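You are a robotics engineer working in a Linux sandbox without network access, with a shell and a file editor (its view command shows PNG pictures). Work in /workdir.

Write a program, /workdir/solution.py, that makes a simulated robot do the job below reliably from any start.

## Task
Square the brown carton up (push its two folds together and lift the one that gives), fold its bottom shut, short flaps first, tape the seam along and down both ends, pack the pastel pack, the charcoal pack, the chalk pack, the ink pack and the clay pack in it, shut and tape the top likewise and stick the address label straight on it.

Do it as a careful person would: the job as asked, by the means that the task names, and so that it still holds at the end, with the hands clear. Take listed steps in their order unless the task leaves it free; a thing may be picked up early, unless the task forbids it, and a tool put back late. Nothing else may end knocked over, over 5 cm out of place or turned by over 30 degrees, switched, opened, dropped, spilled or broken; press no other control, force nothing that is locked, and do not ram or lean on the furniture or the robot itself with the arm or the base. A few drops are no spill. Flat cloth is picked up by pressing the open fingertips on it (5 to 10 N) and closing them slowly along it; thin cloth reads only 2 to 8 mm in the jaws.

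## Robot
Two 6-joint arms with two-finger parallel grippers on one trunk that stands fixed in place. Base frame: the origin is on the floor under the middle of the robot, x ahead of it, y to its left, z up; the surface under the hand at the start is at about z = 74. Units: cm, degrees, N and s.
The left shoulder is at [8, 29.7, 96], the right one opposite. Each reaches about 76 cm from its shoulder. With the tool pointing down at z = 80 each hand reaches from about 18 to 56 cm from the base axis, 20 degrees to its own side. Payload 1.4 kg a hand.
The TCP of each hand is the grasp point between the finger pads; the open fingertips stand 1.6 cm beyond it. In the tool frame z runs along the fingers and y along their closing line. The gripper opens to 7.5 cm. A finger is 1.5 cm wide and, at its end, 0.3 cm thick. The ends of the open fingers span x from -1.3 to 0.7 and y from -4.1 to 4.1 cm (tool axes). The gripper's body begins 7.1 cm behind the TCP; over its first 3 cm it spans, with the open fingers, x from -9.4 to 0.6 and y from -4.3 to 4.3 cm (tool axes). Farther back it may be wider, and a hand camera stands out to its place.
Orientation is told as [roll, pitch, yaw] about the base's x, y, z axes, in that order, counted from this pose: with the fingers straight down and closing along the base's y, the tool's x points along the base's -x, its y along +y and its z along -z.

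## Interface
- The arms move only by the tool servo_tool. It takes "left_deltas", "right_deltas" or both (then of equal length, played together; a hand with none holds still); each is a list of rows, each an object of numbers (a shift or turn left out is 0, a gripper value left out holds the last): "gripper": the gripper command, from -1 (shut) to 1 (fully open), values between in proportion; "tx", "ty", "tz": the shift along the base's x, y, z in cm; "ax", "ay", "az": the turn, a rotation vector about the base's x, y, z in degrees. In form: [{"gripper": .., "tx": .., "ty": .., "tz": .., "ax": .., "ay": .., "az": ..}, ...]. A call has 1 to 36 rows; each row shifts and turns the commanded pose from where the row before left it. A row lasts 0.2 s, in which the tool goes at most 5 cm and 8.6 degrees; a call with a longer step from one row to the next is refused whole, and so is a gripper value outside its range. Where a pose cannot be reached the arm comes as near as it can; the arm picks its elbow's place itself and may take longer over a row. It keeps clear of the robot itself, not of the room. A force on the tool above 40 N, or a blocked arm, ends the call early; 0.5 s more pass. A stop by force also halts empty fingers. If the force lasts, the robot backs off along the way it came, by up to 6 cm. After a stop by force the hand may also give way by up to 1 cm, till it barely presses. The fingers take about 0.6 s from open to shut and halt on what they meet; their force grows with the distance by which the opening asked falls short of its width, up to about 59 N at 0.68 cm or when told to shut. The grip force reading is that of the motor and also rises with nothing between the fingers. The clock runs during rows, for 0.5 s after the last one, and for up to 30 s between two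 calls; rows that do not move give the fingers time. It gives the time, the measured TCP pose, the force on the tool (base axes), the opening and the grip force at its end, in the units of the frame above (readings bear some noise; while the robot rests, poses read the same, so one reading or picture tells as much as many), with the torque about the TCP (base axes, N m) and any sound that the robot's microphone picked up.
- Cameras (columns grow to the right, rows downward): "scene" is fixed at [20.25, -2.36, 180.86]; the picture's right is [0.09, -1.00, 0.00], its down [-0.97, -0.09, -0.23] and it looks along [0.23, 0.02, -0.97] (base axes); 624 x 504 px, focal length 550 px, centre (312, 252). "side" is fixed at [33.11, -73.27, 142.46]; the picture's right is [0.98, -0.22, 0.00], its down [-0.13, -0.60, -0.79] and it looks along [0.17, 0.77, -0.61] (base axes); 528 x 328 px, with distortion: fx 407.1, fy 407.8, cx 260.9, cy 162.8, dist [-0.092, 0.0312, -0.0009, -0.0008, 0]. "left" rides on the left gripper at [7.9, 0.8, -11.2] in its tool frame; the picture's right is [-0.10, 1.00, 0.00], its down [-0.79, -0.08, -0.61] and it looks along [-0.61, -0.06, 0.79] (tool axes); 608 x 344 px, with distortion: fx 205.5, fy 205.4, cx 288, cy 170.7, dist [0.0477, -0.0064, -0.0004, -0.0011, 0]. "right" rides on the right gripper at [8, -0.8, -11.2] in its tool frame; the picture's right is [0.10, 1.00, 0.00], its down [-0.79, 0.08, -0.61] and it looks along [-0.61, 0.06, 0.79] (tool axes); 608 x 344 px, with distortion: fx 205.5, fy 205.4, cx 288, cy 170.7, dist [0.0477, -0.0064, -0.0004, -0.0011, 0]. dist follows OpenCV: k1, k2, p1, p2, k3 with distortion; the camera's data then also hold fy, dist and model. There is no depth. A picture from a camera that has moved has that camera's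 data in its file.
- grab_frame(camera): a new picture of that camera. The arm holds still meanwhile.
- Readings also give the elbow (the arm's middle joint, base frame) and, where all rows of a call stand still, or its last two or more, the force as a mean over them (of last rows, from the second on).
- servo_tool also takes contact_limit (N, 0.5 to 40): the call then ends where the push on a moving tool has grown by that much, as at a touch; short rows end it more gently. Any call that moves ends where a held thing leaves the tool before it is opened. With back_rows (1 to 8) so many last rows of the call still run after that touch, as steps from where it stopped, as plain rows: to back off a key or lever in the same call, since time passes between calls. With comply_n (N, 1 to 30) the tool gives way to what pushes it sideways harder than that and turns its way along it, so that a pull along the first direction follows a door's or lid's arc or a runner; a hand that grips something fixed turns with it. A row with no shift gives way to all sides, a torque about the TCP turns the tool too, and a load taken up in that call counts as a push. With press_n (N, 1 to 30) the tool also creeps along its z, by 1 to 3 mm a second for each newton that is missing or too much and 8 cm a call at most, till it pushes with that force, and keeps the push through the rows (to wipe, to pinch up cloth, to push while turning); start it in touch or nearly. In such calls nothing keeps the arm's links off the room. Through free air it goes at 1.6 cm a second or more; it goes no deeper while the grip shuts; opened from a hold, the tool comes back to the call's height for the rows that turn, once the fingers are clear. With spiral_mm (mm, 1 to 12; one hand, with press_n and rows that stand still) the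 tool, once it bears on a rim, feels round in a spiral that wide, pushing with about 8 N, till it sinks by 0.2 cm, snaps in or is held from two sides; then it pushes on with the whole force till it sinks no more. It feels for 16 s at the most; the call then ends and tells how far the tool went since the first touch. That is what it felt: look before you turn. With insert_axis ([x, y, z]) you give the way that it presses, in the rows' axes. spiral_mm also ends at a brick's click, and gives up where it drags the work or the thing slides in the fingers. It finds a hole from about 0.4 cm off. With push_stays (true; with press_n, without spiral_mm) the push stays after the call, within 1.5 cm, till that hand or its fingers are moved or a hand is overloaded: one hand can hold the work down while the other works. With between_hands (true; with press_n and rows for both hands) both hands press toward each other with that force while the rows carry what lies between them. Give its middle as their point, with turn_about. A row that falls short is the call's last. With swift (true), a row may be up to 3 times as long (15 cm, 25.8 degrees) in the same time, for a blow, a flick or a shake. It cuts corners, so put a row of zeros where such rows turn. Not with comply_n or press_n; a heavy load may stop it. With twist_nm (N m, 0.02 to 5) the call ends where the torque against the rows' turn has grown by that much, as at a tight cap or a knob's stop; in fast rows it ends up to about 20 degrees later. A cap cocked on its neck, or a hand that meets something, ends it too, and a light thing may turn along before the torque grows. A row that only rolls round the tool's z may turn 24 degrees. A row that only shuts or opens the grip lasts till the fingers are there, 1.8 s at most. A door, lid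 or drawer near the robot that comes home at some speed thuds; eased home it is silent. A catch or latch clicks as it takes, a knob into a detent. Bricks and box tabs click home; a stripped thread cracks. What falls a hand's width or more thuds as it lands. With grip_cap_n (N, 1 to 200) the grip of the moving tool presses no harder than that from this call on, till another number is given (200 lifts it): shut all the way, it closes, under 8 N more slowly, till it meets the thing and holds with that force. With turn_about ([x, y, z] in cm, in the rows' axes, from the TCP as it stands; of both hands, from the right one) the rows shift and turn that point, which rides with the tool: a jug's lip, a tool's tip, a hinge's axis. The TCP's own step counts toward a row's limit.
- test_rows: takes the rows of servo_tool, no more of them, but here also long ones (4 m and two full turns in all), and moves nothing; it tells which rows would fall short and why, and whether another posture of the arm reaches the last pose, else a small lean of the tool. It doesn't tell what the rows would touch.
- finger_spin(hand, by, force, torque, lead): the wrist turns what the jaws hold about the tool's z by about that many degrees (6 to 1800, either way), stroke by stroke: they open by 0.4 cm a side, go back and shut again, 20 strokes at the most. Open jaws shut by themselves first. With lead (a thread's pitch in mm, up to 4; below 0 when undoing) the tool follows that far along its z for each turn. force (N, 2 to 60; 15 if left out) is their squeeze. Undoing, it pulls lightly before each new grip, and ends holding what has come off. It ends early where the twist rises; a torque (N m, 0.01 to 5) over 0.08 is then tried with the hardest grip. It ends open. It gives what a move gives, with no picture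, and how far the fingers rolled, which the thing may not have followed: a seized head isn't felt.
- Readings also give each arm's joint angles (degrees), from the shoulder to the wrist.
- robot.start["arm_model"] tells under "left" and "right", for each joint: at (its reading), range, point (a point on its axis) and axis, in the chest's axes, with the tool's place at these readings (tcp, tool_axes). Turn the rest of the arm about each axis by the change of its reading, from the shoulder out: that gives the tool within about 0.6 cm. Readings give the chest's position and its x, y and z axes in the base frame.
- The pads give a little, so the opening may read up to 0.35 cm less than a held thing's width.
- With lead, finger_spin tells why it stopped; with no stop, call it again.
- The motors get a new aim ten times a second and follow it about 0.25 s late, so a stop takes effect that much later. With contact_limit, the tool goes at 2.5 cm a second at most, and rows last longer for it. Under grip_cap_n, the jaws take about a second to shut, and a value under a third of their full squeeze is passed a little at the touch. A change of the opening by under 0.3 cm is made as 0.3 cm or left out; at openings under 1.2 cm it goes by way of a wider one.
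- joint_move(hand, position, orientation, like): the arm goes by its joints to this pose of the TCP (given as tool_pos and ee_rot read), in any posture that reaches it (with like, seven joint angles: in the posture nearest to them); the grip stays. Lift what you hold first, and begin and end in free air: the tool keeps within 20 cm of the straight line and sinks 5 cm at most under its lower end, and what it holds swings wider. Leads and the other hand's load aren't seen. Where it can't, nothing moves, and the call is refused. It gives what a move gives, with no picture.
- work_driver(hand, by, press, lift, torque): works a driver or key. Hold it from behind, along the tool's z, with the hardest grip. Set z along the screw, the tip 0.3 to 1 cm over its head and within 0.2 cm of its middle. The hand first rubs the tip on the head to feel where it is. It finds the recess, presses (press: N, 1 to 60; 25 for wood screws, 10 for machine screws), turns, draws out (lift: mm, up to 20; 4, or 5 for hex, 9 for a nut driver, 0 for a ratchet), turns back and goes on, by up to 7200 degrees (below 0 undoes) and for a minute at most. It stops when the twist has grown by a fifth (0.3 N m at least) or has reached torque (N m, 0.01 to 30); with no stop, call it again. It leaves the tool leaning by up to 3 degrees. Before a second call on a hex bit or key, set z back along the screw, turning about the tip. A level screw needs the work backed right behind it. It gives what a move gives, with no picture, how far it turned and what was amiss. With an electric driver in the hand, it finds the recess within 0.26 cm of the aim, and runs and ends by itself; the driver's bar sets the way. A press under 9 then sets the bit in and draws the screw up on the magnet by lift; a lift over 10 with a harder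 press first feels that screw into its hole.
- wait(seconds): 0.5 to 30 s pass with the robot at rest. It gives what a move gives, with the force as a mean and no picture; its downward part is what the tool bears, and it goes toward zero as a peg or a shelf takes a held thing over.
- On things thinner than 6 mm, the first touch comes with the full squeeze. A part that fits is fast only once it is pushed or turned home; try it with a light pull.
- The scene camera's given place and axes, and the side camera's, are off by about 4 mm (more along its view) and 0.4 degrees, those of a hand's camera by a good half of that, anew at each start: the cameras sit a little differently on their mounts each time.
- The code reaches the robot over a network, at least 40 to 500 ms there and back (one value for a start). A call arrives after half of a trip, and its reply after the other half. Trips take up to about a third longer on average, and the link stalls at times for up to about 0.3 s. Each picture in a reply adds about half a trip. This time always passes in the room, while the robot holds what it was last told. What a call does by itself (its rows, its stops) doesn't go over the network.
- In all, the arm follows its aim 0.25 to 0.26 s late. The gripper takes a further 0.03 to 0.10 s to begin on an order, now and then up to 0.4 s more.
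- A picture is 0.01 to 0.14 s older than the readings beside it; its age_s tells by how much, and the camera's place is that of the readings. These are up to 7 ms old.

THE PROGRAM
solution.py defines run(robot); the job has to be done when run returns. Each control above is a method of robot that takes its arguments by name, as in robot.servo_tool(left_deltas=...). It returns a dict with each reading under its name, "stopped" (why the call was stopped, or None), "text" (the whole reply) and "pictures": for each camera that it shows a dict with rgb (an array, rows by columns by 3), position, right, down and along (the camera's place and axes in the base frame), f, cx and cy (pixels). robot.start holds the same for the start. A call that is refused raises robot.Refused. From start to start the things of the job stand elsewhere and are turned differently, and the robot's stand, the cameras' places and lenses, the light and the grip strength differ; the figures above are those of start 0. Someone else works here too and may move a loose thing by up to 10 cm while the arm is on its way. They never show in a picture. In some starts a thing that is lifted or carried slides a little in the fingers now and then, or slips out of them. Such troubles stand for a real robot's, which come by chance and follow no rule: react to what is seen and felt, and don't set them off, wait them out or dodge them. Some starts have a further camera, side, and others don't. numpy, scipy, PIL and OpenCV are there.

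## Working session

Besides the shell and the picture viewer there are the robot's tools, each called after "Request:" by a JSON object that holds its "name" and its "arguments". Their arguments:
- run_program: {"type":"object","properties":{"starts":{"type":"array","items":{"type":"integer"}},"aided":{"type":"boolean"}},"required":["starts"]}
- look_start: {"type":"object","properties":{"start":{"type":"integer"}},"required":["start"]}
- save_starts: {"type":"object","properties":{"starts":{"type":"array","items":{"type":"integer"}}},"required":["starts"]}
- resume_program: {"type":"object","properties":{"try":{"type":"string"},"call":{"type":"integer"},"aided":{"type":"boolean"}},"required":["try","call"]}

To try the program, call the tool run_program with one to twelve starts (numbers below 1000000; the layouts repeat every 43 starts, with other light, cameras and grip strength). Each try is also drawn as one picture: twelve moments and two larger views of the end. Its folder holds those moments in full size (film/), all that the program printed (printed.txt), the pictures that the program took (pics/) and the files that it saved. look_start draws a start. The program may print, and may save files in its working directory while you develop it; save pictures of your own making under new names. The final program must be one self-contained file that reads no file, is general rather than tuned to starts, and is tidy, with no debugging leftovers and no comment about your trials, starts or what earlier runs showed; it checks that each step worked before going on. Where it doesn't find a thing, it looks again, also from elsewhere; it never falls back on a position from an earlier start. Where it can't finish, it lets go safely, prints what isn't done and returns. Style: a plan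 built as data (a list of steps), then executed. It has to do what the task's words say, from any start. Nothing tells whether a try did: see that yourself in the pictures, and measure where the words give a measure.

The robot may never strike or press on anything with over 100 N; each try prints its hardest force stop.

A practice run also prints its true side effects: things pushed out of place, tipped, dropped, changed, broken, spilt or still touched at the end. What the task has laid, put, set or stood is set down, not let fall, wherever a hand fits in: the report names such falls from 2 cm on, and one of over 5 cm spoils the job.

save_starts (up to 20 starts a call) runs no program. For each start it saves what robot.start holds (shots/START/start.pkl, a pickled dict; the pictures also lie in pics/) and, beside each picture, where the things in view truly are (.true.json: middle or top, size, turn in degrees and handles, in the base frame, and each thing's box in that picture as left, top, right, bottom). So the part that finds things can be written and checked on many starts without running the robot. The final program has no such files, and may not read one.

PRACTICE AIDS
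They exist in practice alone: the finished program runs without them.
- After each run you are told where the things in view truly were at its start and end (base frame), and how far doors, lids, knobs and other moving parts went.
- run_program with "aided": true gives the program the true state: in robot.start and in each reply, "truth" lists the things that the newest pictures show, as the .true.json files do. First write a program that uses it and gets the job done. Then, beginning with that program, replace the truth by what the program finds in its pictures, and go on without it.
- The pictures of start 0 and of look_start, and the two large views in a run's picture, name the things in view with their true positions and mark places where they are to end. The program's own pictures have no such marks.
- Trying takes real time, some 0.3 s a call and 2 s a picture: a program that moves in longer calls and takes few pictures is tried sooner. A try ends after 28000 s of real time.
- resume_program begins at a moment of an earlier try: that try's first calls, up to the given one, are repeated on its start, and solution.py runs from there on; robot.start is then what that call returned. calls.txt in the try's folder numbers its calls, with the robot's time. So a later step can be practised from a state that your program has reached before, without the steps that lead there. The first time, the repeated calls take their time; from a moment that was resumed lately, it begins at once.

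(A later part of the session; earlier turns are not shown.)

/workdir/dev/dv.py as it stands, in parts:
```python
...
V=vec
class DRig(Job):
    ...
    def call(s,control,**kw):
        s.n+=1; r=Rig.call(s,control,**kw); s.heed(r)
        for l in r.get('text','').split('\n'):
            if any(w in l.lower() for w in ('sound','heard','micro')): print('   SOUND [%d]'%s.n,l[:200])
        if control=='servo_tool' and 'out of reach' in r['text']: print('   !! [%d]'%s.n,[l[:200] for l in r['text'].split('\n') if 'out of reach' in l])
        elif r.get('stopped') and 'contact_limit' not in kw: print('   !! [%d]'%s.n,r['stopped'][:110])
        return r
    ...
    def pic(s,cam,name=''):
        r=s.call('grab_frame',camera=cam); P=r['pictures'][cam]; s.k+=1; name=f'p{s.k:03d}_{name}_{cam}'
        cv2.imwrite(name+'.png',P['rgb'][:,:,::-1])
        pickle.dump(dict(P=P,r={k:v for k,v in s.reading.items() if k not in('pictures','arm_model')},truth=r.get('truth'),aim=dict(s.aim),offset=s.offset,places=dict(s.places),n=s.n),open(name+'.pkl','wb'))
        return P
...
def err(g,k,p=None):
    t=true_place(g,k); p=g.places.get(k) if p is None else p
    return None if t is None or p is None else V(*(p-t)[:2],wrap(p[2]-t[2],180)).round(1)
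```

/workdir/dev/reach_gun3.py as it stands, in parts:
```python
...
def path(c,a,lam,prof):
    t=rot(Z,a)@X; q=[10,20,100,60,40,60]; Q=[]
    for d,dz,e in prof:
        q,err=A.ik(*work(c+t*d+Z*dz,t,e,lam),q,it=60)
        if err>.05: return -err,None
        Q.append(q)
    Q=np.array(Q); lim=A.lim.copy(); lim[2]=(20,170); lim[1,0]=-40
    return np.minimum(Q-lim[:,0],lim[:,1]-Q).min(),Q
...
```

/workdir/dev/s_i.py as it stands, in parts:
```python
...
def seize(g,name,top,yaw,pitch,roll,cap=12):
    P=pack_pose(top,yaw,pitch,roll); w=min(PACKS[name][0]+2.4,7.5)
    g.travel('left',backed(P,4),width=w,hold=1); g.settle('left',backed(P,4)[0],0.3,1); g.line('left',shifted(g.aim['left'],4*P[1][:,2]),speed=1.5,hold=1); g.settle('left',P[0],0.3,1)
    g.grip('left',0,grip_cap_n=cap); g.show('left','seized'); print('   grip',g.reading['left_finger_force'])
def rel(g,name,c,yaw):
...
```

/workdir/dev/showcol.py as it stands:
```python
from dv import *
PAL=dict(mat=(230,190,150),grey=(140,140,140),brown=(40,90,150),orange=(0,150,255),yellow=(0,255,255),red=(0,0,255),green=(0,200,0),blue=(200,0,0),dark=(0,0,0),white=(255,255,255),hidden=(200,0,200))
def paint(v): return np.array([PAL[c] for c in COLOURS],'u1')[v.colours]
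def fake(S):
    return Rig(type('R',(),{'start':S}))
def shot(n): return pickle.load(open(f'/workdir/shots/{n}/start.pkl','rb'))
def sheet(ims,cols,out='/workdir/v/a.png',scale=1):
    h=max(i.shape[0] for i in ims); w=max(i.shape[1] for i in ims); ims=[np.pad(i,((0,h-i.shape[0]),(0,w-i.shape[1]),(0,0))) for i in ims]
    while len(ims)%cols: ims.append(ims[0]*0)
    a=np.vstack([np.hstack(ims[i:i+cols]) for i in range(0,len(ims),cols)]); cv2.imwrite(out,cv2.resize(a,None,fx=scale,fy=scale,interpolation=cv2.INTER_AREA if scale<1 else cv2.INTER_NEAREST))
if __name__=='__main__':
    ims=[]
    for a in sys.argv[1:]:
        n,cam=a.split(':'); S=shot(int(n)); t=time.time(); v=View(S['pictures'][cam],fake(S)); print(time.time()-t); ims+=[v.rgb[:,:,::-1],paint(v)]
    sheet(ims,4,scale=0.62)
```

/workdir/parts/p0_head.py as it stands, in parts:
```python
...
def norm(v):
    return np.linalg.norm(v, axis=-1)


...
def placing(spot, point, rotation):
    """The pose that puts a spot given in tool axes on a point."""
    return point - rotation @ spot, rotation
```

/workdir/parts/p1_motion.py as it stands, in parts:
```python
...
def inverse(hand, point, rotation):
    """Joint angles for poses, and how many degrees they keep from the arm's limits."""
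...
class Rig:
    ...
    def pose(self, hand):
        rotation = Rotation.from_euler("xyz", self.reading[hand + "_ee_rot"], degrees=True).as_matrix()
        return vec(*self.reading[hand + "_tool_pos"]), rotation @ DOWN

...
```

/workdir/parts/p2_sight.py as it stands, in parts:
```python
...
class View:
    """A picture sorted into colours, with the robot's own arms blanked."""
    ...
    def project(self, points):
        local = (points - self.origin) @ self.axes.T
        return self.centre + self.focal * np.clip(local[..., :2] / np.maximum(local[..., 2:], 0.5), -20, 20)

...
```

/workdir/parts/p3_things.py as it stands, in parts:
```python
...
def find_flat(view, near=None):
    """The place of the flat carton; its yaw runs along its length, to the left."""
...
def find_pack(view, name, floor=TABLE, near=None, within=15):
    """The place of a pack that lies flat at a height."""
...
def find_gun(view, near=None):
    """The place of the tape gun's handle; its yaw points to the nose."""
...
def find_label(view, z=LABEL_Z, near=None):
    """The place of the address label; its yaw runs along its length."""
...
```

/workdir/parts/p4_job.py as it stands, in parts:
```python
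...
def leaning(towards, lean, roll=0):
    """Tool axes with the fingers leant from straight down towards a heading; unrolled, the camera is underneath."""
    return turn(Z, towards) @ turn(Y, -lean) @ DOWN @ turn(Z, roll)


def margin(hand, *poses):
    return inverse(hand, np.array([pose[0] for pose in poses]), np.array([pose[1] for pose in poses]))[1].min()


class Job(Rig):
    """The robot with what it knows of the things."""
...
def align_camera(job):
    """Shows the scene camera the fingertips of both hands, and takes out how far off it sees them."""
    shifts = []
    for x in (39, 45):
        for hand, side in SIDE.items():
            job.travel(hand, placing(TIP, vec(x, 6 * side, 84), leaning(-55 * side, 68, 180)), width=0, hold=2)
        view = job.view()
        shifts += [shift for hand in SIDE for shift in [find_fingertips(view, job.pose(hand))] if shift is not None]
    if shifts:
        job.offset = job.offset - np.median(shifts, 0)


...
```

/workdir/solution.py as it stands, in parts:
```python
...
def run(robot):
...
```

Request:
{"name": "run_program", "arguments": {"starts": [0,9,10,16,21,26,30,37], "aided": true}}

```text
start 0: the program ran to its end; ended at 7 s after 3 calls; force stops 0; side effects: none; picture: runs/080_start0/film.png
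truly, at the start (base frame, cm): brown carton middle [40.0, 3.1, 74.2], turned -71.0 degrees; pastel pack middle [39.6, 21.8, 75.2], turned 4.0 degrees; brown carton inside top [35.7, 1.7, 81.8], turned -71.0 degrees; charcoal pack middle [43.1, 32.9, 75.1], turned -98.0 degrees; chalk pack middle [54.7, 28.4, 75.4], turned 76.0 degrees; ink pack middle [65.8, 21.6, 76.0], turned -104.0 degrees; clay pack middle [65.0, 12.6, 75.2], turned 78.0 degrees; address label middle [71.5, -22.8, 81.5], turned -119.0 degrees; brown carton back bottom flap middle [36.4, -13.9, 75.1], turned to 0.0 degrees (shut 90.0, open 0.0); brown carton front bottom flap middle [31.5, 0.2, 74.2], turned to 0.0 degrees (shut 90.0, open 0.0); brown carton right bottom flap middle [37.9, -17.1, 74.4], turned to -0.0 degrees (shut 90.0, open 0.0); brown carton left bottom flap middle [30.8, 3.7, 74.8], turned to 0.0 degrees (shut 90.0, open 0.0); brown carton back wall middle [44.8, -11.1, 75.1], turned to 178.0 degrees (shut 90.0, open 0.0); brown carton right wall middle [45.9, -14.4, 74.4], turned to 2.0 degrees (shut 90.0, open 0.0); brown carton left wall middle [38.8, 6.4, 74.8], turned to 2.0 degrees (shut 90.0, open 0.0); brown carton left top flap middle [46.9, 9.2, 74.8], turned to 0.0 degrees (shut 90.0, open 0.0)
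truly, at the end (base frame, cm): brown carton middle [40.0, 3.1, 74.2], turned -71.0 degrees; pastel pack middle [39.6, 21.8, 75.2], turned 4.0 degrees; brown carton inside top [35.7, 1.7, 81.8], turned -71.0 degrees; charcoal pack middle [43.1, 32.9, 75.1], turned -98.0 degrees; chalk pack middle [54.7, 28.4, 75.4], turned 76.0 degrees; ink pack middle [65.8, 21.6, 76.0], turned -104.0 degrees; clay pack middle [65.0, 12.6, 75.2], turned 78.0 degrees; address label middle [71.5, -22.8, 81.5], turned -119.0 degrees; brown carton left bottom flap middle [30.8, 3.7, 74.8], turned to 0.0 degrees (shut 90.0, open 0.0); brown carton front bottom flap middle [31.5, 0.2, 74.2], turned to 0.0 degrees (shut 90.0, open 0.0); brown carton left wall middle [38.8, 6.4, 74.8], turned to 2.0 degrees (shut 90.0, open 0.0); brown carton back bottom flap middle [36.4, -13.9, 75.1], turned to 0.0 degrees (shut 90.0, open 0.0); brown carton left top flap middle [46.9, 9.2, 74.8], turned to 0.0 degrees (shut 90.0, open 0.0); brown carton front top flap middle [48.4, 6.0, 74.2], turned to 0.0 degrees (shut 90.0, open 0.0)
truly, parts that move: brown carton back bottom flap turns from 90 (shut) to 0 (open) degrees: 0 at the start, 0 to 0 on the way, 0 at the end; brown carton front bottom flap turns from 90 (shut) to 0 (open) degrees: 0 at the start, 0 to 0 on the way, 0 at the end; brown carton right bottom flap turns from 90 (shut) to 0 (open) degrees: -0 at the start, -0 to -0 on the way, -0 at the end; brown carton left bottom flap turns from 90 (shut) to 0 (open) degrees: 0 at the start, 0 to 0 on the way, 0 at the end; brown carton back wall turns from 90 (shut) to 0 (open) degrees: 178 at the start, 178 to 178 on the way, 178 at the end; brown carton right wall turns from 90 (shut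) to 0 (open) degrees: 2 at the start, 2 to 2 on the way, 2 at the end; brown carton left wall turns from 90 (shut) to 0 (open) degrees: 2 at the start, 2 to 2 on the way, 2 at the end; brown carton left top flap turns from 90 (shut) to 0 (open) degrees: 0 at the start, 0 to 0 on the way, 0 at the end

start 9: the program ran to its end; ended at 7 s after 3 calls; force stops 0; side effects: none; picture: runs/080_start9/film.png
truly, at the start (base frame, cm): brown carton middle [33.3, 9.1, 74.2], turned -77.0 degrees; pastel pack middle [32.4, 29.3, 75.2], turned -70.0 degrees; brown carton inside top [29.0, 8.1, 81.8], turned -77.0 degrees; charcoal pack middle [29.6, 38.7, 75.1], turned 110.0 degrees; chalk pack middle [44.5, 30.6, 75.4], turned -113.0 degrees; ink pack middle [66.1, 26.0, 76.0], turned 81.0 degrees; clay pack middle [62.5, 10.9, 75.2], turned 157.0 degrees; address label middle [73.6, -19.0, 81.5], turned -115.0 degrees; brown carton back bottom flap middle [28.1, -7.6, 75.1], turned to 0.0 degrees (shut 90.0, open 0.0); brown carton back wall middle [36.8, -5.5, 75.1], turned to 178.0 degrees (shut 90.0, open 0.0); brown carton right bottom flap middle [29.3, -10.9, 74.4], turned to -0.0 degrees (shut 90.0, open 0.0); brown carton front bottom flap middle [24.7, 7.0, 74.2], turned to 0.0 degrees (shut 90.0, open 0.0); brown carton left bottom flap middle [24.2, 10.5, 74.8], turned to 0.0 degrees (shut 90.0, open 0.0); brown carton right wall middle [37.6, -8.9, 74.4], turned to 2.0 degrees (shut 90.0, open 0.0); brown carton left wall middle [32.5, 12.5, 74.8], turned to 2.0 degrees (shut 90.0, open 0.0); brown carton back top flap middle [45.4, -3.5, 75.1], turned to 0.0 degrees (shut 90.0, open 0.0)
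truly, at the end (base frame, cm): brown carton middle [33.3, 9.1, 74.2], turned -77.0 degrees; pastel pack middle [32.4, 29.3, 75.2], turned -70.0 degrees; brown carton inside top [29.0, 8.1, 81.8], turned -77.0 degrees; charcoal pack middle [29.6, 38.7, 75.1], turned 110.0 degrees; chalk pack middle [44.5, 30.6, 75.4], turned -113.0 degrees; ink pack middle [66.1, 26.0, 76.0], turned 81.0 degrees; clay pack middle [62.5, 10.9, 75.2], turned 157.0 degrees; address label middle [73.6, -19.0, 81.5], turned -115.0 degrees; brown carton left bottom flap middle [24.2, 10.5, 74.8], turned to 0.0 degrees (shut 90.0, open 0.0); brown carton front bottom flap middle [24.7, 7.0, 74.2], turned to 0.0 degrees (shut 90.0, open 0.0); brown carton left wall middle [32.5, 12.5, 74.8], turned to 2.0 degrees (shut 90.0, open 0.0); brown carton back bottom flap middle [28.1, -7.6, 75.1], turned to 0.0 degrees (shut 90.0, open 0.0); brown carton left top flap middle [40.8, 14.5, 74.8], turned to 0.0 degrees (shut 90.0, open 0.0); brown carton right bottom flap middle [29.3, -10.9, 74.4], turned to -0.0 degrees (shut 90.0, open 0.0); brown carton back wall middle [36.8, -5.5, 75.1], turned to 178.0 degrees (shut 90.0, open 0.0); brown carton front top flap middle [41.9, 11.1, 74.2], turned to 0.0 degrees (shut 90.0, open 0.0)
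truly, parts that move: brown carton back bottom flap turns from 90 (shut) to 0 (open) degrees: 0 at the start, 0 to 0 on the way, 0 at the end; brown carton back wall turns from 90 (shut) to 0 (open) degrees: 178 at the start, 178 to 178 on the way, 178 at the end; brown carton right bottom flap turns from 90 (shut) to 0 (open) degrees: -0 at the start, -0 to -0 on the way, -0 at the end; brown carton front bottom flap turns from 90 (shut) to 0 (open) degrees: 0 at the start, 0 to 0 on the way, 0 at the end; brown carton left bottom flap turns from 90 (shut) to 0 (open) degrees: 0 at the start, 0 to 0 on the way, 0 at the end; brown carton right wall turns from 90 (shut) to 0 (open) degrees: 2 at the start, 2 to 2 on the way, 2 at the end; brown carton left wall turns from 90 (shut) to 0 (open) degrees: 2 at the start, 2 to 2 on the way, 2 at the end; brown carton back top flap turns from 90 (shut) to 0 (open) degrees: 0 at the start, 0 to 0 on the way, 0 at the end

start 10: the program ran to its end; ended at 7 s after 3 calls; force stops 0; side effects: none; picture: runs/080_start10/film.png
truly, at the start (base frame, cm): pastel pack middle [45.5, 27.9, 75.2], turned -41.0 degrees; brown carton inside top [46.0, 10.5, 81.8], turned -90.0 degrees; charcoal pack middle [39.3, 36.5, 75.1], turned 92.0 degrees; chalk pack middle [70.9, 8.3, 75.4], turned -44.0 degrees; ink pack middle [67.8, 23.8, 76.0], turned 157.0 degrees; clay pack middle [72.0, 36.3, 75.2], turned 91.0 degrees; address label middle [74.5, -16.0, 81.5], turned -90.0 degrees; brown carton back bottom flap middle [41.6, -4.5, 75.1], turned to 0.0 degrees (shut 90.0, open 0.0); brown carton right bottom flap middle [42.0, -8.0, 74.4], turned to -0.0 degrees (shut 90.0, open 0.0); brown carton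 back wall middle [50.5, -4.5, 75.1], turned to 178.0 degrees (shut 90.0, open 0.0); brown carton right wall middle [50.5, -8.0, 74.4], turned to 2.0 degrees (shut 90.0, open 0.0); brown carton front bottom flap middle [41.6, 10.5, 74.2], turned to 0.0 degrees (shut 90.0, open 0.0); brown carton left bottom flap middle [42.0, 14.0, 74.8], turned to 0.0 degrees (shut 90.0, open 0.0); red tape gun middle [52.4, -24.6, 76.9], turned 2.0 degrees; brown carton right top flap middle [59.0, -8.0, 74.4], turned to -0.0 degrees (shut 90.0, open 0.0); brown carton back top flap middle [59.4, -4.5, 75.1], turned to 0.0 degrees (shut 90.0, open 0.0)
truly, at the end (base frame, cm): pastel pack middle [45.5, 27.9, 75.2], turned -41.0 degrees; brown carton inside top [46.0, 10.5, 81.8], turned -90.0 degrees; charcoal pack middle [39.3, 36.5, 75.1], turned 92.0 degrees; chalk pack middle [70.9, 8.3, 75.4], turned -44.0 degrees; ink pack middle [67.8, 23.8, 76.0], turned 157.0 degrees; clay pack middle [72.0, 36.3, 75.2], turned 91.0 degrees; address label middle [74.5, -16.0, 81.5], turned -90.0 degrees; brown carton left bottom flap middle [42.0, 14.0, 74.8], turned to 0.0 degrees (shut 90.0, open 0.0); brown carton front bottom flap middle [41.6, 10.5, 74.2], turned to 0.0 degrees (shut 90.0, open 0.0); brown carton back bottom flap middle [41.6, -4.5, 75.1], turned to 0.0 degrees (shut 90.0, open 0.0); brown carton right bottom flap middle [42.0, -8.0, 74.4], turned to -0.0 degrees (shut 90.0, open 0.0)
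truly, parts that move: brown carton back bottom flap turns from 90 (shut) to 0 (open) degrees: 0 at the start, 0 to 0 on the way, 0 at the end; brown carton right bottom flap turns from 90 (shut) to 0 (open) degrees: -0 at the start, -0 to -0 on the way, -0 at the end; brown carton back wall turns from 90 (shut) to 0 (open) degrees: 178 at the start, 178 to 178 on the way, 178 at the end; brown carton right wall turns from 90 (shut) to 0 (open) degrees: 2 at the start, 2 to 2 on the way, 2 at the end; brown carton front bottom flap turns from 90 (shut) to 0 (open) degrees: 0 at the start, 0 to 0 on the way, 0 at the end; brown carton left bottom flap turns from 90 (shut) to 0 (open) degrees: 0 at the start, 0 to 0 on the way, 0 at the end; brown carton right top flap turns from 90 (shut) to 0 (open) degrees: -0 at the start, -0 to -0 on the way, -0 at the end; brown carton back top flap turns from 90 (shut) to 0 (open) degrees: 0 at the start, 0 to 0 on the way, 0 at the end

start 16: the program ran to its end; ended at 7 s after 3 calls; force stops 0; side effects: none; picture: runs/080_start16/film.png
truly, at the start (base frame, cm): brown carton middle [50.5, 5.5, 74.2], turned -90.0 degrees; pastel pack middle [38.3, 22.4, 75.2], turned 107.0 degrees; brown carton inside top [46.0, 5.5, 81.8], turned -90.0 degrees; charcoal pack middle [44.0, 35.0, 75.1], turned -93.0 degrees; chalk pack middle [48.6, 22.9, 75.4], turned -11.0 degrees; ink pack middle [53.8, 36.6, 76.0], turned -18.0 degrees; clay pack middle [74.2, 21.0, 75.2], turned -14.0 degrees; address label middle [74.5, -21.0, 81.5], turned -90.0 degrees; brown carton back bottom flap middle [41.6, -9.5, 75.1], turned to 0.0 degrees (shut 90.0, open 0.0); brown carton front bottom flap middle [41.6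, 5.5, 74.2], turned to 0.0 degrees (shut 90.0, open 0.0); brown carton right bottom flap middle [42.0, -13.0, 74.4], turned to -0.0 degrees (shut 90.0, open 0.0); brown carton left bottom flap middle [42.0, 9.0, 74.8], turned to 0.0 degrees (shut 90.0, open 0.0); brown carton back wall middle [50.5, -9.5, 75.1], turned to 178.0 degrees (shut 90.0, open 0.0); brown carton right wall middle [50.5, -13.0, 74.4], turned to 2.0 degrees (shut 90.0, open 0.0); brown carton left wall middle [50.5, 9.0, 74.8], turned to 2.0 degrees (shut 90.0, open 0.0); brown carton left top flap middle [59.0, 9.0, 74.8], turned to 0.0 degrees (shut 90.0, open 0.0)
truly, at the end (base frame, cm): brown carton middle [50.5, 5.5, 74.2], turned -90.0 degrees; pastel pack middle [38.3, 22.4, 75.2], turned 107.0 degrees; brown carton inside top [46.0, 5.5, 81.8], turned -90.0 degrees; charcoal pack middle [44.0, 35.0, 75.1], turned -93.0 degrees; chalk pack middle [48.6, 22.9, 75.4], turned -11.0 degrees; ink pack middle [53.8, 36.6, 76.0], turned -18.0 degrees; clay pack middle [74.2, 21.0, 75.2], turned -14.0 degrees; address label middle [74.5, -21.0, 81.5], turned -90.0 degrees; brown carton left bottom flap middle [42.0, 9.0, 74.8], turned to 0.0 degrees (shut 90.0, open 0.0); brown carton front bottom flap middle [41.6, 5.5, 74.2], turned to 0.0 degrees (shut 90.0, open 0.0); brown carton back bottom flap middle [41.6, -9.5, 75.1], turned to 0.0 degrees (shut 90.0, open 0.0)
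truly, parts that move: brown carton back bottom flap turns from 90 (shut) to 0 (open) degrees: 0 at the start, 0 to 0 on the way, 0 at the end; brown carton front bottom flap turns from 90 (shut) to 0 (open) degrees: 0 at the start, 0 to 0 on the way, 0 at the end; brown carton right bottom flap turns from 90 (shut) to 0 (open) degrees: -0 at the start, -0 to -0 on the way, -0 at the end; brown carton left bottom flap turns from 90 (shut) to 0 (open) degrees: 0 at the start, 0 to 0 on the way, 0 at the end; brown carton back wall turns from 90 (shut) to 0 (open) degrees: 178 at the start, 178 to 178 on the way, 178 at the end; brown carton right wall turns from 90 (shut) to 0 (open) degrees: 2 at the start, 2 to 2 on the way, 2 at the end; brown carton left wall turns from 90 (shut) to 0 (open) degrees: 2 at the start, 2 to 2 on the way, 2 at the end; brown carton left top flap turns from 90 (shut) to 0 (open) degrees: 0 at the start, 0 to 0 on the way, 0 at the end

start 21: the program ran to its end; ended at 7 s after 3 calls; force stops 0; side effects: none; picture: runs/080_start21/film.png
truly, at the start (base frame, cm): brown carton middle [34.9, 13.6, 74.2], turned -76.0 degrees; pastel pack middle [39.0, 40.8, 75.2], turned 132.0 degrees; brown carton inside top [30.6, 12.5, 81.8], turned -76.0 degrees; charcoal pack middle [63.2, 44.3, 75.1], turned 29.0 degrees; chalk pack middle [62.5, 6.0, 75.4], turned 175.0 degrees; ink pack middle [52.8, 45.6, 76.0], turned -57.0 degrees; clay pack middle [61.2, 30.9, 75.2], turned -84.0 degrees; address label middle [72.5, -11.6, 81.5], turned -91.0 degrees; brown carton back bottom flap middle [29.9, -3.1, 75.1], turned to 0.0 degrees (shut 90.0, open 0.0); brown carton back wall middle [38.5, -1.0, 75.1], turned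 to 178.0 degrees (shut 90.0, open 0.0); brown carton front bottom flap middle [26.3, 11.4, 74.2], turned to 0.0 degrees (shut 90.0, open 0.0); brown carton left bottom flap middle [25.8, 14.9, 74.8], turned to 0.0 degrees (shut 90.0, open 0.0); brown carton left wall middle [34.1, 17.0, 74.8], turned to 2.0 degrees (shut 90.0, open 0.0); brown carton back top flap middle [47.2, 1.1, 75.1], turned to 0.0 degrees (shut 90.0, open 0.0); brown carton front top flap middle [43.5, 15.7, 74.2], turned to 0.0 degrees (shut 90.0, open 0.0); brown carton left top flap middle [42.3, 19.0, 74.8], turned to 0.0 degrees (shut 90.0, open 0.0)
truly, at the end (base frame, cm): brown carton middle [34.9, 13.6, 74.2], turned -76.0 degrees; pastel pack middle [39.0, 40.8, 75.2], turned 132.0 degrees; brown carton inside top [30.6, 12.5, 81.8], turned -76.0 degrees; charcoal pack middle [63.2, 44.3, 75.1], turned 29.0 degrees; chalk pack middle [62.5, 6.0, 75.4], turned 175.0 degrees; ink pack middle [52.8, 45.6, 76.0], turned -57.0 degrees; clay pack middle [61.2, 30.9, 75.2], turned -84.0 degrees; address label middle [72.5, -11.6, 81.5], turned -91.0 degrees; brown carton left bottom flap middle [25.8, 14.9, 74.8], turned to 0.0 degrees (shut 90.0, open 0.0); brown carton front bottom flap middle [26.3, 11.4, 74.2], turned to 0.0 degrees (shut 90.0, open 0.0); brown carton left wall middle [34.1, 17.0, 74.8], turned to 2.0 degrees (shut 90.0, open 0.0); brown carton back bottom flap middle [29.9, -3.1, 75.1], turned to 0.0 degrees (shut 90.0, open 0.0); brown carton back wall middle [38.5, -1.0, 75.1], turned to 178.0 degrees (shut 90.0, open 0.0); brown carton left top flap middle [42.3, 19.0, 74.8], turned to 0.0 degrees (shut 90.0, open 0.0); brown carton front top flap middle [43.5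, 15.7, 74.2], turned to 0.0 degrees (shut 90.0, open 0.0)
truly, parts that move: brown carton back bottom flap turns from 90 (shut) to 0 (open) degrees: 0 at the start, 0 to 0 on the way, 0 at the end; brown carton back wall turns from 90 (shut) to 0 (open) degrees: 178 at the start, 178 to 178 on the way, 178 at the end; brown carton front bottom flap turns from 90 (shut) to 0 (open) degrees: 0 at the start, 0 to 0 on the way, 0 at the end; brown carton left bottom flap turns from 90 (shut) to 0 (open) degrees: 0 at the start, 0 to 0 on the way, 0 at the end; brown carton left wall turns from 90 (shut) to 0 (open) degrees: 2 at the start, 2 to 2 on the way, 2 at the end; brown carton back top flap turns from 90 (shut) to 0 (open) degrees: 0 at the start, 0 to 0 on the way, 0 at the end; brown carton front top flap turns from 90 (shut) to 0 (open) degrees: 0 at the start, 0 to 0 on the way, 0 at the end; brown carton left top flap turns from 90 (shut) to 0 (open) degrees: 0 at the start, 0 to 0 on the way, 0 at the end

start 26: the program ran to its end; ended at 6 s after 3 calls; force stops 0; side effects: none; picture: runs/080_start26/film.png
truly, at the start (base frame, cm): brown carton middle [50.5, 5.5, 74.2], turned -90.0 degrees; pastel pack middle [45.6, 23.6, 75.2], turned -179.0 degrees; brown carton inside top [46.0, 5.5, 81.8], turned -90.0 degrees; charcoal pack middle [48.0, 34.6, 75.1], turned 123.0 degrees; chalk pack middle [60.2, 27.2, 75.4], turned -52.0 degrees; ink pack middle [71.6, 18.6, 76.0], turned -81.0 degrees; clay pack middle [72.4, 8.7, 75.2], turned -89.0 degrees; address label middle [73.8, -25.0, 81.5], turned -82.0 degrees; brown carton left bottom flap middle [42.0, 9.0, 74.8], turned to 0.0 degrees (shut 90.0, open 0.0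); brown carton back bottom flap middle [41.6, -9.5, 75.1], turned to 0.0 degrees (shut 90.0, open 0.0); brown carton front bottom flap middle [41.6, 5.5, 74.2], turned to 0.0 degrees (shut 90.0, open 0.0); brown carton left wall middle [50.5, 9.0, 74.8], turned to 2.0 degrees (shut 90.0, open 0.0); brown carton back wall middle [50.5, -9.5, 75.1], turned to 178.0 degrees (shut 90.0, open 0.0); brown carton left top flap middle [59.0, 9.0, 74.8], turned to 0.0 degrees (shut 90.0, open 0.0); brown carton front top flap middle [59.4, 5.5, 74.2], turned to 0.0 degrees (shut 90.0, open 0.0); red tape gun middle [51.1, -27.6, 76.9], turned 3.0 degrees
truly, at the end (base frame, cm): brown carton middle [50.5, 5.5, 74.2], turned -90.0 degrees; pastel pack middle [45.6, 23.6, 75.2], turned -179.0 degrees; brown carton inside top [46.0, 5.5, 81.8], turned -90.0 degrees; charcoal pack middle [48.0, 34.6, 75.1], turned 123.0 degrees; chalk pack middle [60.2, 27.2, 75.4], turned -52.0 degrees; ink pack middle [71.6, 18.6, 76.0], turned -81.0 degrees; clay pack middle [72.4, 8.7, 75.2], turned -89.0 degrees; address label middle [73.8, -25.0, 81.5], turned -82.0 degrees; brown carton left bottom flap middle [42.0, 9.0, 74.8], turned to 0.0 degrees (shut 90.0, open 0.0); brown carton front bottom flap middle [41.6, 5.5, 74.2], turned to 0.0 degrees (shut 90.0, open 0.0); brown carton back bottom flap middle [41.6, -9.5, 75.1], turned to 0.0 degrees (shut 90.0, open 0.0)
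truly, parts that move: brown carton left bottom flap turns from 90 (shut) to 0 (open) degrees: 0 at the start, 0 to 0 on the way, 0 at the end; brown carton back bottom flap turns from 90 (shut) to 0 (open) degrees: 0 at the start, 0 to 0 on the way, 0 at the end; brown carton front bottom flap turns from 90 (shut) to 0 (open) degrees: 0 at the start, 0 to 0 on the way, 0 at the end; brown carton left wall turns from 90 (shut) to 0 (open) degrees: 2 at the start, 2 to 2 on the way, 2 at the end; brown carton back wall turns from 90 (shut) to 0 (open) degrees: 178 at the start, 178 to 178 on the way, 178 at the end; brown carton left top flap turns from 90 (shut) to 0 (open) degrees: 0 at the start, 0 to 0 on the way, 0 at the end; brown carton front top flap turns from 90 (shut) to 0 (open) degrees: 0 at the start, 0 to 0 on the way, 0 at the end; brown carton back top flap turns from 90 (shut) to 0 (open) degrees: 0 at the start, 0 to 0 on the way, 0 at the end

start 30: the program ran to its end; ended at 6 s after 3 calls; force stops 0; side effects: none; picture: runs/080_start30/film.png
truly, at the start (base frame, cm): brown carton middle [40.5, 5.5, 74.2], turned -90.0 degrees; pastel pack middle [59.8, 5.3, 75.2], turned 150.0 degrees; brown carton inside top [36.0, 5.5, 81.8], turned -90.0 degrees; charcoal pack middle [28.2, 28.2, 75.1], turned 174.0 degrees; chalk pack middle [43.8, 20.9, 75.4], turned 81.0 degrees; ink pack middle [38.2, 38.3, 76.0], turned -44.0 degrees; clay pack middle [58.9, 18.1, 75.2], turned -85.0 degrees; address label middle [64.5, -21.0, 81.5], turned -90.0 degrees; brown carton left bottom flap middle [32.0, 9.0, 74.8], turned to 0.0 degrees (shut 90.0, open 0.0); red tape gun middle [42.4, -29.6, 76.9], turned 2.0 degrees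; brown carton left wall middle [40.5, 9.0, 74.8], turned to 2.0 degrees (shut 90.0, open 0.0); brown carton front bottom flap middle [31.6, 5.5, 74.2], turned to 0.0 degrees (shut 90.0, open 0.0); yellow t-shirt middle [48.1, -52.8, 77.2], its own corners (two of the hem, then the upper outer ends) [[48.9, -64.4, 74.2], [51.4, -50.5, 74.1], [43.4, -51.8, 74.1], [50.9, -56.8, 76.3]], the middle of its top edge [47.1, -60.8, 77.8], 20% lying open; brown carton left top flap middle [49.0, 9.0, 74.8], turned to 0.0 degrees (shut 90.0, open 0.0); brown carton front top flap middle [49.4, 5.5, 74.2], turned to 0.0 degrees (shut 90.0, open 0.0); brown carton right bottom flap middle [32.0, -13.0, 74.4], turned to -0.0 degrees (shut 90.0, open 0.0)
truly, at the end (base frame, cm): brown carton middle [40.5, 5.5, 74.2], turned -90.0 degrees; pastel pack middle [59.8, 5.3, 75.2], turned 150.0 degrees; brown carton inside top [36.0, 5.5, 81.8], turned -90.0 degrees; charcoal pack middle [28.2, 28.2, 75.1], turned 174.0 degrees; chalk pack middle [43.8, 20.9, 75.4], turned 81.0 degrees; ink pack middle [38.2, 38.3, 76.0], turned -44.0 degrees; clay pack middle [58.9, 18.1, 75.2], turned -85.0 degrees; address label middle [64.5, -21.0, 81.5], turned -90.0 degrees; brown carton left bottom flap middle [32.0, 9.0, 74.8], turned to 0.0 degrees (shut 90.0, open 0.0); brown carton front bottom flap middle [31.6, 5.5, 74.2], turned to 0.0 degrees (shut 90.0, open 0.0); brown carton back bottom flap middle [31.6, -9.5, 75.1], turned to 0.0 degrees (shut 90.0, open 0.0); brown carton left wall middle [40.5, 9.0, 74.8], turned to 2.0 degrees (shut 90.0, open 0.0); brown carton back wall middle [40.5, -9.5, 75.1], turned to 178.0 degrees (shut 90.0, open 0.0); brown carton left top flap middle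 [49.0, 9.0, 74.8], turned to 0.0 degrees (shut 90.0, open 0.0); yellow t-shirt middle [48.1, -52.8, 77.2], its own corners (two of the hem, then the upper outer ends) [[48.9, -64.4, 74.2], [51.4, -50.5, 74.1], [43.4, -51.8, 74.1], [50.9, -56.8, 76.3]], the middle of its top edge [47.1, -60.8, 77.8], 20% lying open
truly, parts that move: brown carton left bottom flap turns from 90 (shut) to 0 (open) degrees: 0 at the start, 0 to 0 on the way, 0 at the end; brown carton left wall turns from 90 (shut) to 0 (open) degrees: 2 at the start, 2 to 2 on the way, 2 at the end; brown carton front bottom flap turns from 90 (shut) to 0 (open) degrees: 0 at the start, 0 to 0 on the way, 0 at the end; brown carton left top flap turns from 90 (shut) to 0 (open) degrees: 0 at the start, 0 to 0 on the way, 0 at the end; brown carton front top flap turns from 90 (shut) to 0 (open) degrees: 0 at the start, 0 to 0 on the way, 0 at the end; brown carton right bottom flap turns from 90 (shut) to 0 (open) degrees: -0 at the start, -0 to -0 on the way, -0 at the end; brown carton back bottom flap turns from 90 (shut) to 0 (open) degrees: 0 at the start, 0 to 0 on the way, 0 at the end; brown carton right wall turns from 90 (shut) to 0 (open) degrees: 2 at the start, 2 to 2 on the way, 2 at the end

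start 37: the program ran to its end; ended at 6 s after 3 calls; force stops 0; side effects: none; picture: runs/080_start37/film.png
truly, at the start (base frame, cm): brown carton middle [28.1, 4.6, 74.2], turned -103.0 degrees; pastel pack middle [30.1, 26.7, 75.2], turned 35.0 degrees; brown carton inside top [23.7, 5.6, 81.8], turned -103.0 degrees; charcoal pack middle [23.5, 39.4, 75.1], turned -71.0 degrees; chalk pack middle [46.7, -1.7, 75.4], turned 155.0 degrees; ink pack middle [43.7, 35.7, 76.0], turned -133.0 degrees; clay pack middle [44.8, 25.8, 75.2], turned 62.0 degrees; address label middle [58.0, -21.0, 81.5], turned -73.0 degrees; red tape gun middle [32.9, -31.7, 76.9], turned -7.0 degrees; yellow t-shirt middle [38.1, -52.9, 77.2], its own corners (two of the hem, then the upper outer ends) [[38.9, -64.4, 74.2], [41.4, -50.5, 74.1], [33.4, -51.8, 74.1], [40.9, -56.8, 76.3]], the middle of its top edge [37.0, -60.9, 77.8], 20% lying open; brown carton left wall middle [28.8, 8.0, 74.8], turned to 2.0 degrees (shut 90.0, open 0.0); brown carton left bottom flap middle [20.5, 9.9, 74.8], turned to 0.0 degrees (shut 90.0, open 0.0); brown carton right top flap middle [32.3, -15.3, 74.4], turned to -0.0 degrees (shut 90.0, open 0.0); brown carton left top flap middle [37.1, 6.2, 74.8], turned to 0.0 degrees (shut 90.0, open 0.0); brown carton right wall middle [24.0, -13.5, 74.4], turned to 2.0 degrees (shut 90.0, open 0.0); brown carton back top flap middle [33.5, -12.0, 75.1], turned to 0.0 degrees (shut 90.0, open 0.0)
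truly, at the end (base frame, cm): brown carton middle [28.1, 4.6, 74.2], turned -103.0 degrees; pastel pack middle [30.1, 26.7, 75.2], turned 35.0 degrees; brown carton inside top [23.7, 5.6, 81.8], turned -103.0 degrees; charcoal pack middle [23.5, 39.4, 75.1], turned -71.0 degrees; chalk pack middle [46.7, -1.7, 75.4], turned 155.0 degrees; ink pack middle [43.7, 35.7, 76.0], turned -133.0 degrees; clay pack middle [44.8, 25.8, 75.2], turned 62.0 degrees; address label middle [58.0, -21.0, 81.5], turned -73.0 degrees; brown carton left bottom flap middle [20.5, 9.9, 74.8], turned to 0.0 degrees (shut 90.0, open 0.0); brown carton front bottom flap middle [19.4, 6.5, 74.2], turned to 0.0 degrees (shut 90.0, open 0.0); brown carton left wall middle [28.8, 8.0, 74.8], turned to 2.0 degrees (shut 90.0, open 0.0); brown carton back bottom flap middle [16.1, -8.1, 75.1], turned to 0.0 degrees (shut 90.0, open 0.0); brown carton back wall middle [24.8, -10.0, 75.1], turned to 178.0 degrees (shut 90.0, open 0.0); brown carton left top flap middle [37.1, 6.2, 74.8], turned to 0.0 degrees (shut 90.0, open 0.0); brown carton front top flap middle [36.7, 2.7, 74.2], turned to 0.0 degrees (shut 90.0, open 0.0); yellow t-shirt middle [38.1, -52.9, 77.2], its own corners (two of the hem, then the upper outer ends) [[38.9, -64.4, 74.2], [41.4, -50.5, 74.1], [33.4, -51.8, 74.1], [40.9, -56.8, 76.3]], the middle of its top edge [37.0, -60.9, 77.8], 20% lying open
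truly, parts that move: brown carton left wall turns from 90 (shut) to 0 (open) degrees: 2 at the start, 2 to 2 on the way, 2 at the end; brown carton left bottom flap turns from 90 (shut) to 0 (open) degrees: 0 at the start, 0 to 0 on the way, 0 at the end; brown carton right top flap turns from 90 (shut) to 0 (open) degrees: -0 at the start, -0 to -0 on the way, -0 at the end; brown carton left top flap turns from 90 (shut) to 0 (open) degrees: 0 at the start, 0 to 0 on the way, 0 at the end; brown carton right wall turns from 90 (shut) to 0 (open) degrees: 2 at the start, 2 to 2 on the way, 2 at the end; brown carton back top flap turns from 90 (shut) to 0 (open) degrees: 0 at the start, 0 to 0 on the way, 0 at the end; brown carton front bottom flap turns from 90 (shut) to 0 (open) degrees: 0 at the start, 0 to 0 on the way, 0 at the end; brown carton back bottom flap turns from 90 (shut) to 0 (open) degrees: 0 at the start, 0 to 0 on the way, 0 at the end
```

```bash
cd /workdir/runs; tail -n 8 080_start0/log.txt; tail -qn 1 080_start*/log.txt; cat 080_start0/calls.txt
```

```text
    ~~~~~~~~~~^^^^^^^^^^^^^^^^^^^^^^^^^^^^^^^^^^^^^^^^^^^^^^^^^^^^^^^^^^^^^^^^^^^^^^^^^^^^^^^^^^^^^^^^^
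  File "/workdir/parts/p1_motion.py", line 223, in travel
    way = self.route(hand, goal, None if width is None else max(width, self.width(hand)), ignore)
  File "/workdir/dev/dv.py", line 20, in route
    w=Rig.route(s,h,goal,width,ignore); q=np.array([np.interp(np.linspace(0,3,31),range(4),j) for j in w.T]).T; c=s.clearance(h,q,width,ignore)
  File "/workdir/parts/p1_motion.py", line 200, in route
    raise Failed(f"the {hand} arm cannot reach {goal[0].round()}")
dv.Failed: the left arm cannot reach [38.  7. 85.]
dv.Failed: the left arm cannot reach [38.  7. 85.]
dv.Failed: the left arm cannot reach [38.  7. 85.]
dv.Failed: the left arm cannot reach [38.  7. 85.]
dv.Failed: the left arm cannot reach [38.  7. 85.]
dv.Failed: the left arm cannot reach [38.  7. 85.]
dv.Failed: the left arm cannot reach [38.  7. 85.]
dv.Failed: the left arm cannot reach [38.  7. 85.]
dv.Failed: the left arm cannot reach [38.  7. 85.]
1 3.0 s servo_tool
2 6.6 s servo_tool
3 7.0 s grab_frame
```

```bash
cd /workdir && cat > dev/mock.py <<'E'
"""kinematic stand-in for the robot: checks row limits, reach and arm-arm gaps"""
from showcol import *
class Mock:
    class Refused(Exception): pass
    def __init__(s,n,pic=None):
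        s.S=shot(n); s.start=s.S; g=Rig(s); s.P={h:g.pose(h) for h in SIDE}; s.w={h:7.5 for h in SIDE}; s.t=0; s.pic=pic; s.calls=0; s.min={}; s.held={}; s.job=None; s.notes=[]
    def reply(s,text='',**k):
        r=dict(clock=round(s.t,1),stopped=None,text=text,truth=[],**k)
        for h in SIDE:
            r.update({h+'_tool_pos':list(s.P[h][0]),h+'_ee_rot':list(Rotation.from_matrix(s.P[h][1]@DOWN.T).as_euler('xyz',degrees=True)),h+'_width':max(s.w[h],s.held.get(h,0)),h+'_force':[0,0,0],h+'_finger_force':0})
        return r
    def wait(s,seconds): s.t+=seconds; return s.reply()
    def grab_frame(s,camera):
        s.t+=0.4; return s.reply(pictures={camera:s.pic if s.pic and camera=='scene' else s.S['pictures'][camera]})
    def servo_tool(s,left_deltas=None,right_deltas=None,**k):
        D={h:d for h,d in(('left',left_deltas),('right',right_deltas)) if d}; n=len(next(iter(D.values()))); assert 1<=n<=36; s.t+=0.8+0.2*n; s.calls+=1
        for i in range(n):
            for h,d in D.items():
                r=d[i]; t=V(r['tx'],r['ty'],r['tz']); a=V(r['ax'],r['ay'],r['az']); assert norm(t)<=5 and norm(a)<=8.6,(t,a)
                P=(s.P[h][0]+t,Rotation.from_rotvec(a,degrees=True).as_matrix()@s.P[h][1]); q,m=inverse(h,*P)
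                if m<-0.05: s.notes.append('REACH %s %s q%s'%(h,P[0].round(),q.round())); return s.reply('out of reach')
                s.P[h]=P
                if 'gripper' in r: s.w[h]=(r['gripper']+1)*3.75
        return s.reply()
E
cd dev && python3 - <<'E'
from dv import *
for x in (39,45):
  for t in (20,30,40,55):
    print(x,t,[[int(margin('left',placing(TIP,V(x,6,84),leaning(-t,l,r)))) for l in (55,62,68,75)] for r in (0,180,90,-90)])
E
```

```text
39 20 [[32, 25, 21, 12], [-45, -47, -50, -53], [30, 26, 22, 4], [18, 16, 10, -9]]
39 30 [[30, 23, 19, 8], [-55, -56, -57, -59], [25, 20, 14, -4], [21, 17, 9, -9]]
39 40 [[30, 23, 19, 8], [-58, -58, -59, -60], [21, 17, 10, -9], [24, 20, 13, -5]]
39 55 [[32, 26, 22, 13], [-42, -45, -48, -52], [15, 16, 11, -8], [32, 27, 25, 7]]
45 20 [[43, 36, 32, 17], [-51, -52, -54, -56], [39, 35, 26, 9], [22, 23, 18, 2]]
45 30 [[41, 35, 31, 16], [-60, -60, -60, -61], [34, 30, 20, 4], [31, 29, 19, 3]]
45 40 [[42, 36, 31, 16], [-54, -55, -56, -58], [25, 25, 18, 2], [38, 33, 23, 7]]
45 55 [[46, 40, 36, 23], [-39, -42, -45, -50], [11, 13, 16, 5], [46, 42, 36, 19]]
```

```bash
cd /workdir && sed -i 's/leaning(-55 \* side, 68, 180)), width=0/leaning(-30 * side, 62, 90 * side)), width=0/; s/vec(x, 6 \* side, 84)/vec(x, 7 * side, 85)/' parts/p4_job.py && cat > dev/t_mock1.py <<'E'
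from mock import *
import dv, glob, importlib
sys.path.insert(0,'/workdir'); os.chdir('/tmp')
import solution
for n in (0,9,10,16,21,26,30,37):
    D=pickle.load(open(f'/workdir/runs/080_start{n}/p001_survey_scene.pkl','rb')); m=Mock(n,D['P']); m.S['truth']=D['truth']
    dv.find_fingertips=lambda *a: None
    solution.run(m); print('##',n,m.t,m.notes); print(open('log.txt').read()[-1500:] if n==0 else ''.join(l for l in open('log.txt') if not l.startswith(('pastel [','ch','ink [','clay [','flat','off','CHE','label [')) or 'None' in l))
E
cd dev && python3 t_mock1.py 2>&1 | cut -c1-170 | grep -v "seized False" | head -90
```

```text
## 0 213.39999999999998 []
T survey call 12 t 38.8
gun hand [ 37.44 -35.73   4.97] None
label margin 41.34344379228207
label hand None False
ink dragged (20, np.float64(0.3)) from [ 65.61  21.29 -14.3 ] to [ 50.41  20.   -14.3 ] true [ 65.8  21.6 -14. ] seen [ 65.61  21.29 -14.3 ]
ink dragged (20, np.float64(0.3)) from [ 65.61  21.29 -14.3 ] to [ 50.41  20.   -14.3 ] true [ 65.8  21.6 -14. ] seen [ 65.61  21.29 -14.3 ]
ink dragged (20, np.float64(0.3)) from [ 65.61  21.29 -14.3 ] to [ 50.41  20.   -14.3 ] true [ 65.8  21.6 -14. ] seen [ 65.61  21.29 -14.3 ]
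clay dragged (29, np.float64(0.0)) from [ 64.89  12.18 168.8 ] to [ 50.41  20.   168.8 ] true [ 65.   12.6 168. ] seen [ 64.89  12.18 168.8 ]
clay dragged (29, np.float64(0.0)) from [ 64.89  12.18 168.8 ] to [ 50.41  20.   168.8 ] true [ 65.   12.6 168. ] seen [ 64.89  12.18 168.8 ]
clay dragged (29, np.float64(0.0)) from [ 64.89  12.18 168.8 ] to [ 50.41  20.   168.8 ] true [ 65.   12.6 168. ] seen [ 64.89  12.18 168.8 ]

## 9 178.39999999999998 []
gun None None
label margin 42.2727745018326
label hand None False
ink dragged (20, np.float64(0.3)) from [65.62 26.33 -6.05] to [51.3  20.   -6.05] true [ 66.1  26.  171. ] seen [65.62 26.33 -6.05]
ink dragged (20, np.float64(0.3)) from [65.62 26.33 -6.05] to [51.3  20.   -6.05] true [ 66.1  26.  171. ] seen [65.62 26.33 -6.05]
ink dragged (20, np.float64(0.3)) from [65.62 26.33 -6.05] to [51.3  20.   -6.05] true [ 66.1  26.  171. ] seen [65.62 26.33 -6.05]
clay dragged (20, np.float64(0.3)) from [62.11 11.13 65.76] to [51.3  18.   65.76] true [ 62.5  10.9 247. ] seen [62.11 11.13 65.76]
clay dragged (20, np.float64(0.3)) from [62.11 11.13 65.76] to [51.3  18.   65.76] true [ 62.5  10.9 247. ] seen [62.11 11.13 65.76]
clay dragged (20, np.float64(0.3)) from [62.11 11.13 65.76] to [51.3  18.   65.76] true [ 62.5  10.9 247. ] seen [62.11 11.13 65.76]

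## 10 260.4000000000001 []
   route right [4] clearance [ 8.5  8.3 10.3  8.3  7.4  7.8  9.1  8.8  4.7  1.4 -0.8]
flat [50.48  3.14 90.44] None
gun [ 43.11 -26.5    2.58] None
gun hand None False
label margin 39.05382492360883
label hand None False
ink dragged (39, np.float64(0.0)) from [67.8  24.01 65.26] to [51.9  40.   65.26] true [ 67.8  23.8 247. ] seen [67.8  24.01 65.26]
ink dragged (39, np.float64(0.0)) from [67.8  24.01 65.26] to [51.9  40.   65.26] true [ 67.8  23.8 247. ] seen [67.8  24.01 65.26]
ink dragged (39, np.float64(0.0)) from [67.8  24.01 65.26] to [51.9  40.   65.26] true [ 67.8  23.8 247. ] seen [67.8  24.01 65.26]
clay dragged (46, np.float64(0.0)) from [72.08 36.59  1.06] to [51.9  40.    1.06] true [ 72.   36.3 181. ] seen [72.08 36.59  1.06]
clay dragged (46, np.float64(0.0)) from [72.08 36.59  1.06] to [51.9  40.    1.06] true [ 72.   36.3 181. ] seen [72.08 36.59  1.06]
clay dragged (46, np.float64(0.0)) from [72.08 36.59  1.06] to [51.9  40.    1.06] true [ 72.   36.3 181. ] seen [72.08 36.59  1.06]

## 16 140.20000000000005 []
gun [ 42.45 -31.11   2.8 ] None
gun hand [ 40.38 -30.82 -12.66] None
label margin 36.461043553769514
label hand None False
clay dragged (47, np.float64(0.0)) from [73.33 21.34 78.45] to [41.46 34.   78.45] true [74.2 21.  76. ] seen [73.33 21.34 78.45]
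clay dragged (47, np.float64(0.0)) from [73.33 21.34 78.45] to [41.46 34.   78.45] true [74.2 21.  76. ] seen [73.33 21.34 78.45]
clay dragged (47, np.float64(0.0)) from [73.33 21.34 78.45] to [41.46 34.   78.45] true [74.2 21.  76. ] seen [73.33 21.34 78.45]

## 21 231.60000000000008 []
gun [ 35.84 -23.69  -4.57] None
gun hand None False
label margin 43.133108845233735
label hand None False
   route left [38] clearance [3.5 3.5 4.1 4.6 5.5 6.1 5.5 3.7 2.3 1.6 0.5]

## 26 240.39999999999984 []
   route right [4] clearance [ 8.5  8.3 10.3  8.3  7.4  7.8  9.1  8.8  4.7  1.4 -0.8]
gun [ 42.36 -29.77   3.34] None
gun hand None False
label margin 28.13399036384847
label hand None False
   route left [38] clearance [3.5 3.3 3.2 3.1 3.3 3.4 3.  2.9 2.9 2.  0.8]
   route left [44] clearance [0.8 1.5 2.3 3.2 4.7 6.4 7.  6.2 4.7 3.7 2.8]
ink dragged (40, np.float64(0.6)) from [72.58 18.79  9.26] to [50.49 16.    9.26] true [71.6 18.6  9. ] seen [72.58 18.79  9.26]
ink dragged (40, np.float64(0.6)) from [72.58 18.79  9.26] to [50.49 16.    9.26] true [71.6 18.6  9. ] seen [72.58 18.79  9.26]
ink dragged (40, np.float64(0.6)) from [72.58 18.79  9.26] to [50.49 16.    9.26] true [71.6 18.6  9. ] seen [72.58 18.79  9.26]
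clay dragged (47, np.float64(0.7)) from [73.39  8.92  0.46] to [52.49 30.    0.46] true [72.4  8.7  1. ] seen [73.39  8.92  0.46]
clay dragged (47, np.float64(0.7)) from [73.39  8.92  0.46] to [52.49 30.    0.46] true [72.4  8.7  1. ] seen [73.39  8.92  0.46]
clay dragged (47, np.float64(0.7)) from [73.39  8.92  0.46] to [52.49 30.    0.46] true [72.4  8.7  1. ] seen [73.39  8.92  0.46]

## 30 292.9999999999998 []
   route right [4] clearance [ 8.5  8.3 10.3  8.3  7.4  7.8  9.1  8.8  4.7  1.4 -0.8]
gun None None
label margin 38.53030050173999
label hand None False
pastel dragged (20, np.float64(-0.3)) from [60.42  5.73 61.66] to [51.83 32.   61.66] true [ 59.8   5.3 240. ] seen [60.42  5.73 61.66]
pastel dragged (20, np.float64(-0.3)) from [60.42  5.73 61.66] to [51.83 32.   61.66] true [ 59.8   5.3 240. ] seen [60.42  5.73 61.66]
pastel dragged (20, np.float64(-0.3)) from [60.42  5.73 61.66] to [51.83 32.   61.66] true [ 59.8   5.3 240. ] seen [60.42  5.73 61.66]
   route left [46] clearance [0.1 0.8 1.9 3.1 5.1 4.2 3.5 3.5 3.5 3.5 3.3]
   route left [93] clearance [3.2 3.8 3.7 3.6 3.8 4.5 3.6 3.  3.1 1.8 0.4]
ink dragged (9, np.float64(0.2)) from [38.43 39.18 46.3 ] to [37.83 36.   46.3 ] true [38.2 38.3 46. ] seen [38.43 39.18 46.3 ]
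ink dragged (9, np.float64(0.2)) from [38.43 39.18 46.3 ] to [37.83 36.   46.3 ] true [38.2 38.3 46. ] seen [38.43 39.18 46.3 ]
ink dragged (9, np.float64(0.2)) from [38.43 39.18 46.3 ] to [37.83 36.   46.3 ] true [38.2 38.3 46. ] seen [38.43 39.18 46.3 ]

## 37 193.39999999999998 []
   route right [4] clearance [ 8.5  8.3 10.3  8.3  7.4  7.8  9.1  8.8  4.7  1.4 -0.8]
gun [ 23.53 -31.85  -6.04] None
gun hand None False
label margin 24.695309932888705
label hand None False
```

```bash
cd /workdir && sed -i 's/leaning(-30 \* side, 62, 90 \* side)/leaning(-30 * side, 62, -90 * side)/' parts/p4_job.py && cat >> dev/showcol.py <<'E'
def load(f):
    D=pickle.load(open(f,'rb')); g=Job(type('R',(),{'start':D['r']})); cam=f[:-4].split('_')[-1]
    g.truth={t['name']:t for t in D.get('truth') or []}; g.places=D.get('places',{}); g.offset=D.get('offset',0); g.aim=D['aim']
    return g,View(D['P'],g,g.offset if cam=='scene' else 0)
def draw(v,parts,im,col=(0,255,0)):
    for p in parts: cv2.polylines(im,[cv2.convexHull((v.project(p)*16).astype('i4'))],True,col,1,cv2.LINE_AA,4)
def bgr(v): return v.rgb[:,:,::-1].copy()
E
cd dev && python3 - <<'E'
from showcol import *
ims=[]
for n in (0,9,10,16,21,26,30,37):
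    g,v=load(f'/workdir/runs/080_start{n}/p001_survey_scene.pkl')
    F={k:find_pack(v,k) for k in PACKS}; F.update(gun=find_gun(v),label=find_label(v),flat=find_flat(v))
    print(n,{k:(None if p is None else 'ok' if err(g,k,p) is None else round(norm(err(g,k,p)[:2]),1)) for k,p in F.items() if p is None or (err(g,k,p) is not None and norm(err(g,k,p)[:2])>1.3)})
    if n in(9,30,10,21): ims+=[bgr(v),paint(v)]
sheet(ims,4,scale=0.62)
E
```

```text
0 {}
9 {'charcoal': np.float64(79.8), 'gun': None}
10 {}
16 {'charcoal': np.float64(69.3)}
21 {}
26 {}
30 {'gun': None}
37 {'charcoal': np.float64(1.6)}
```

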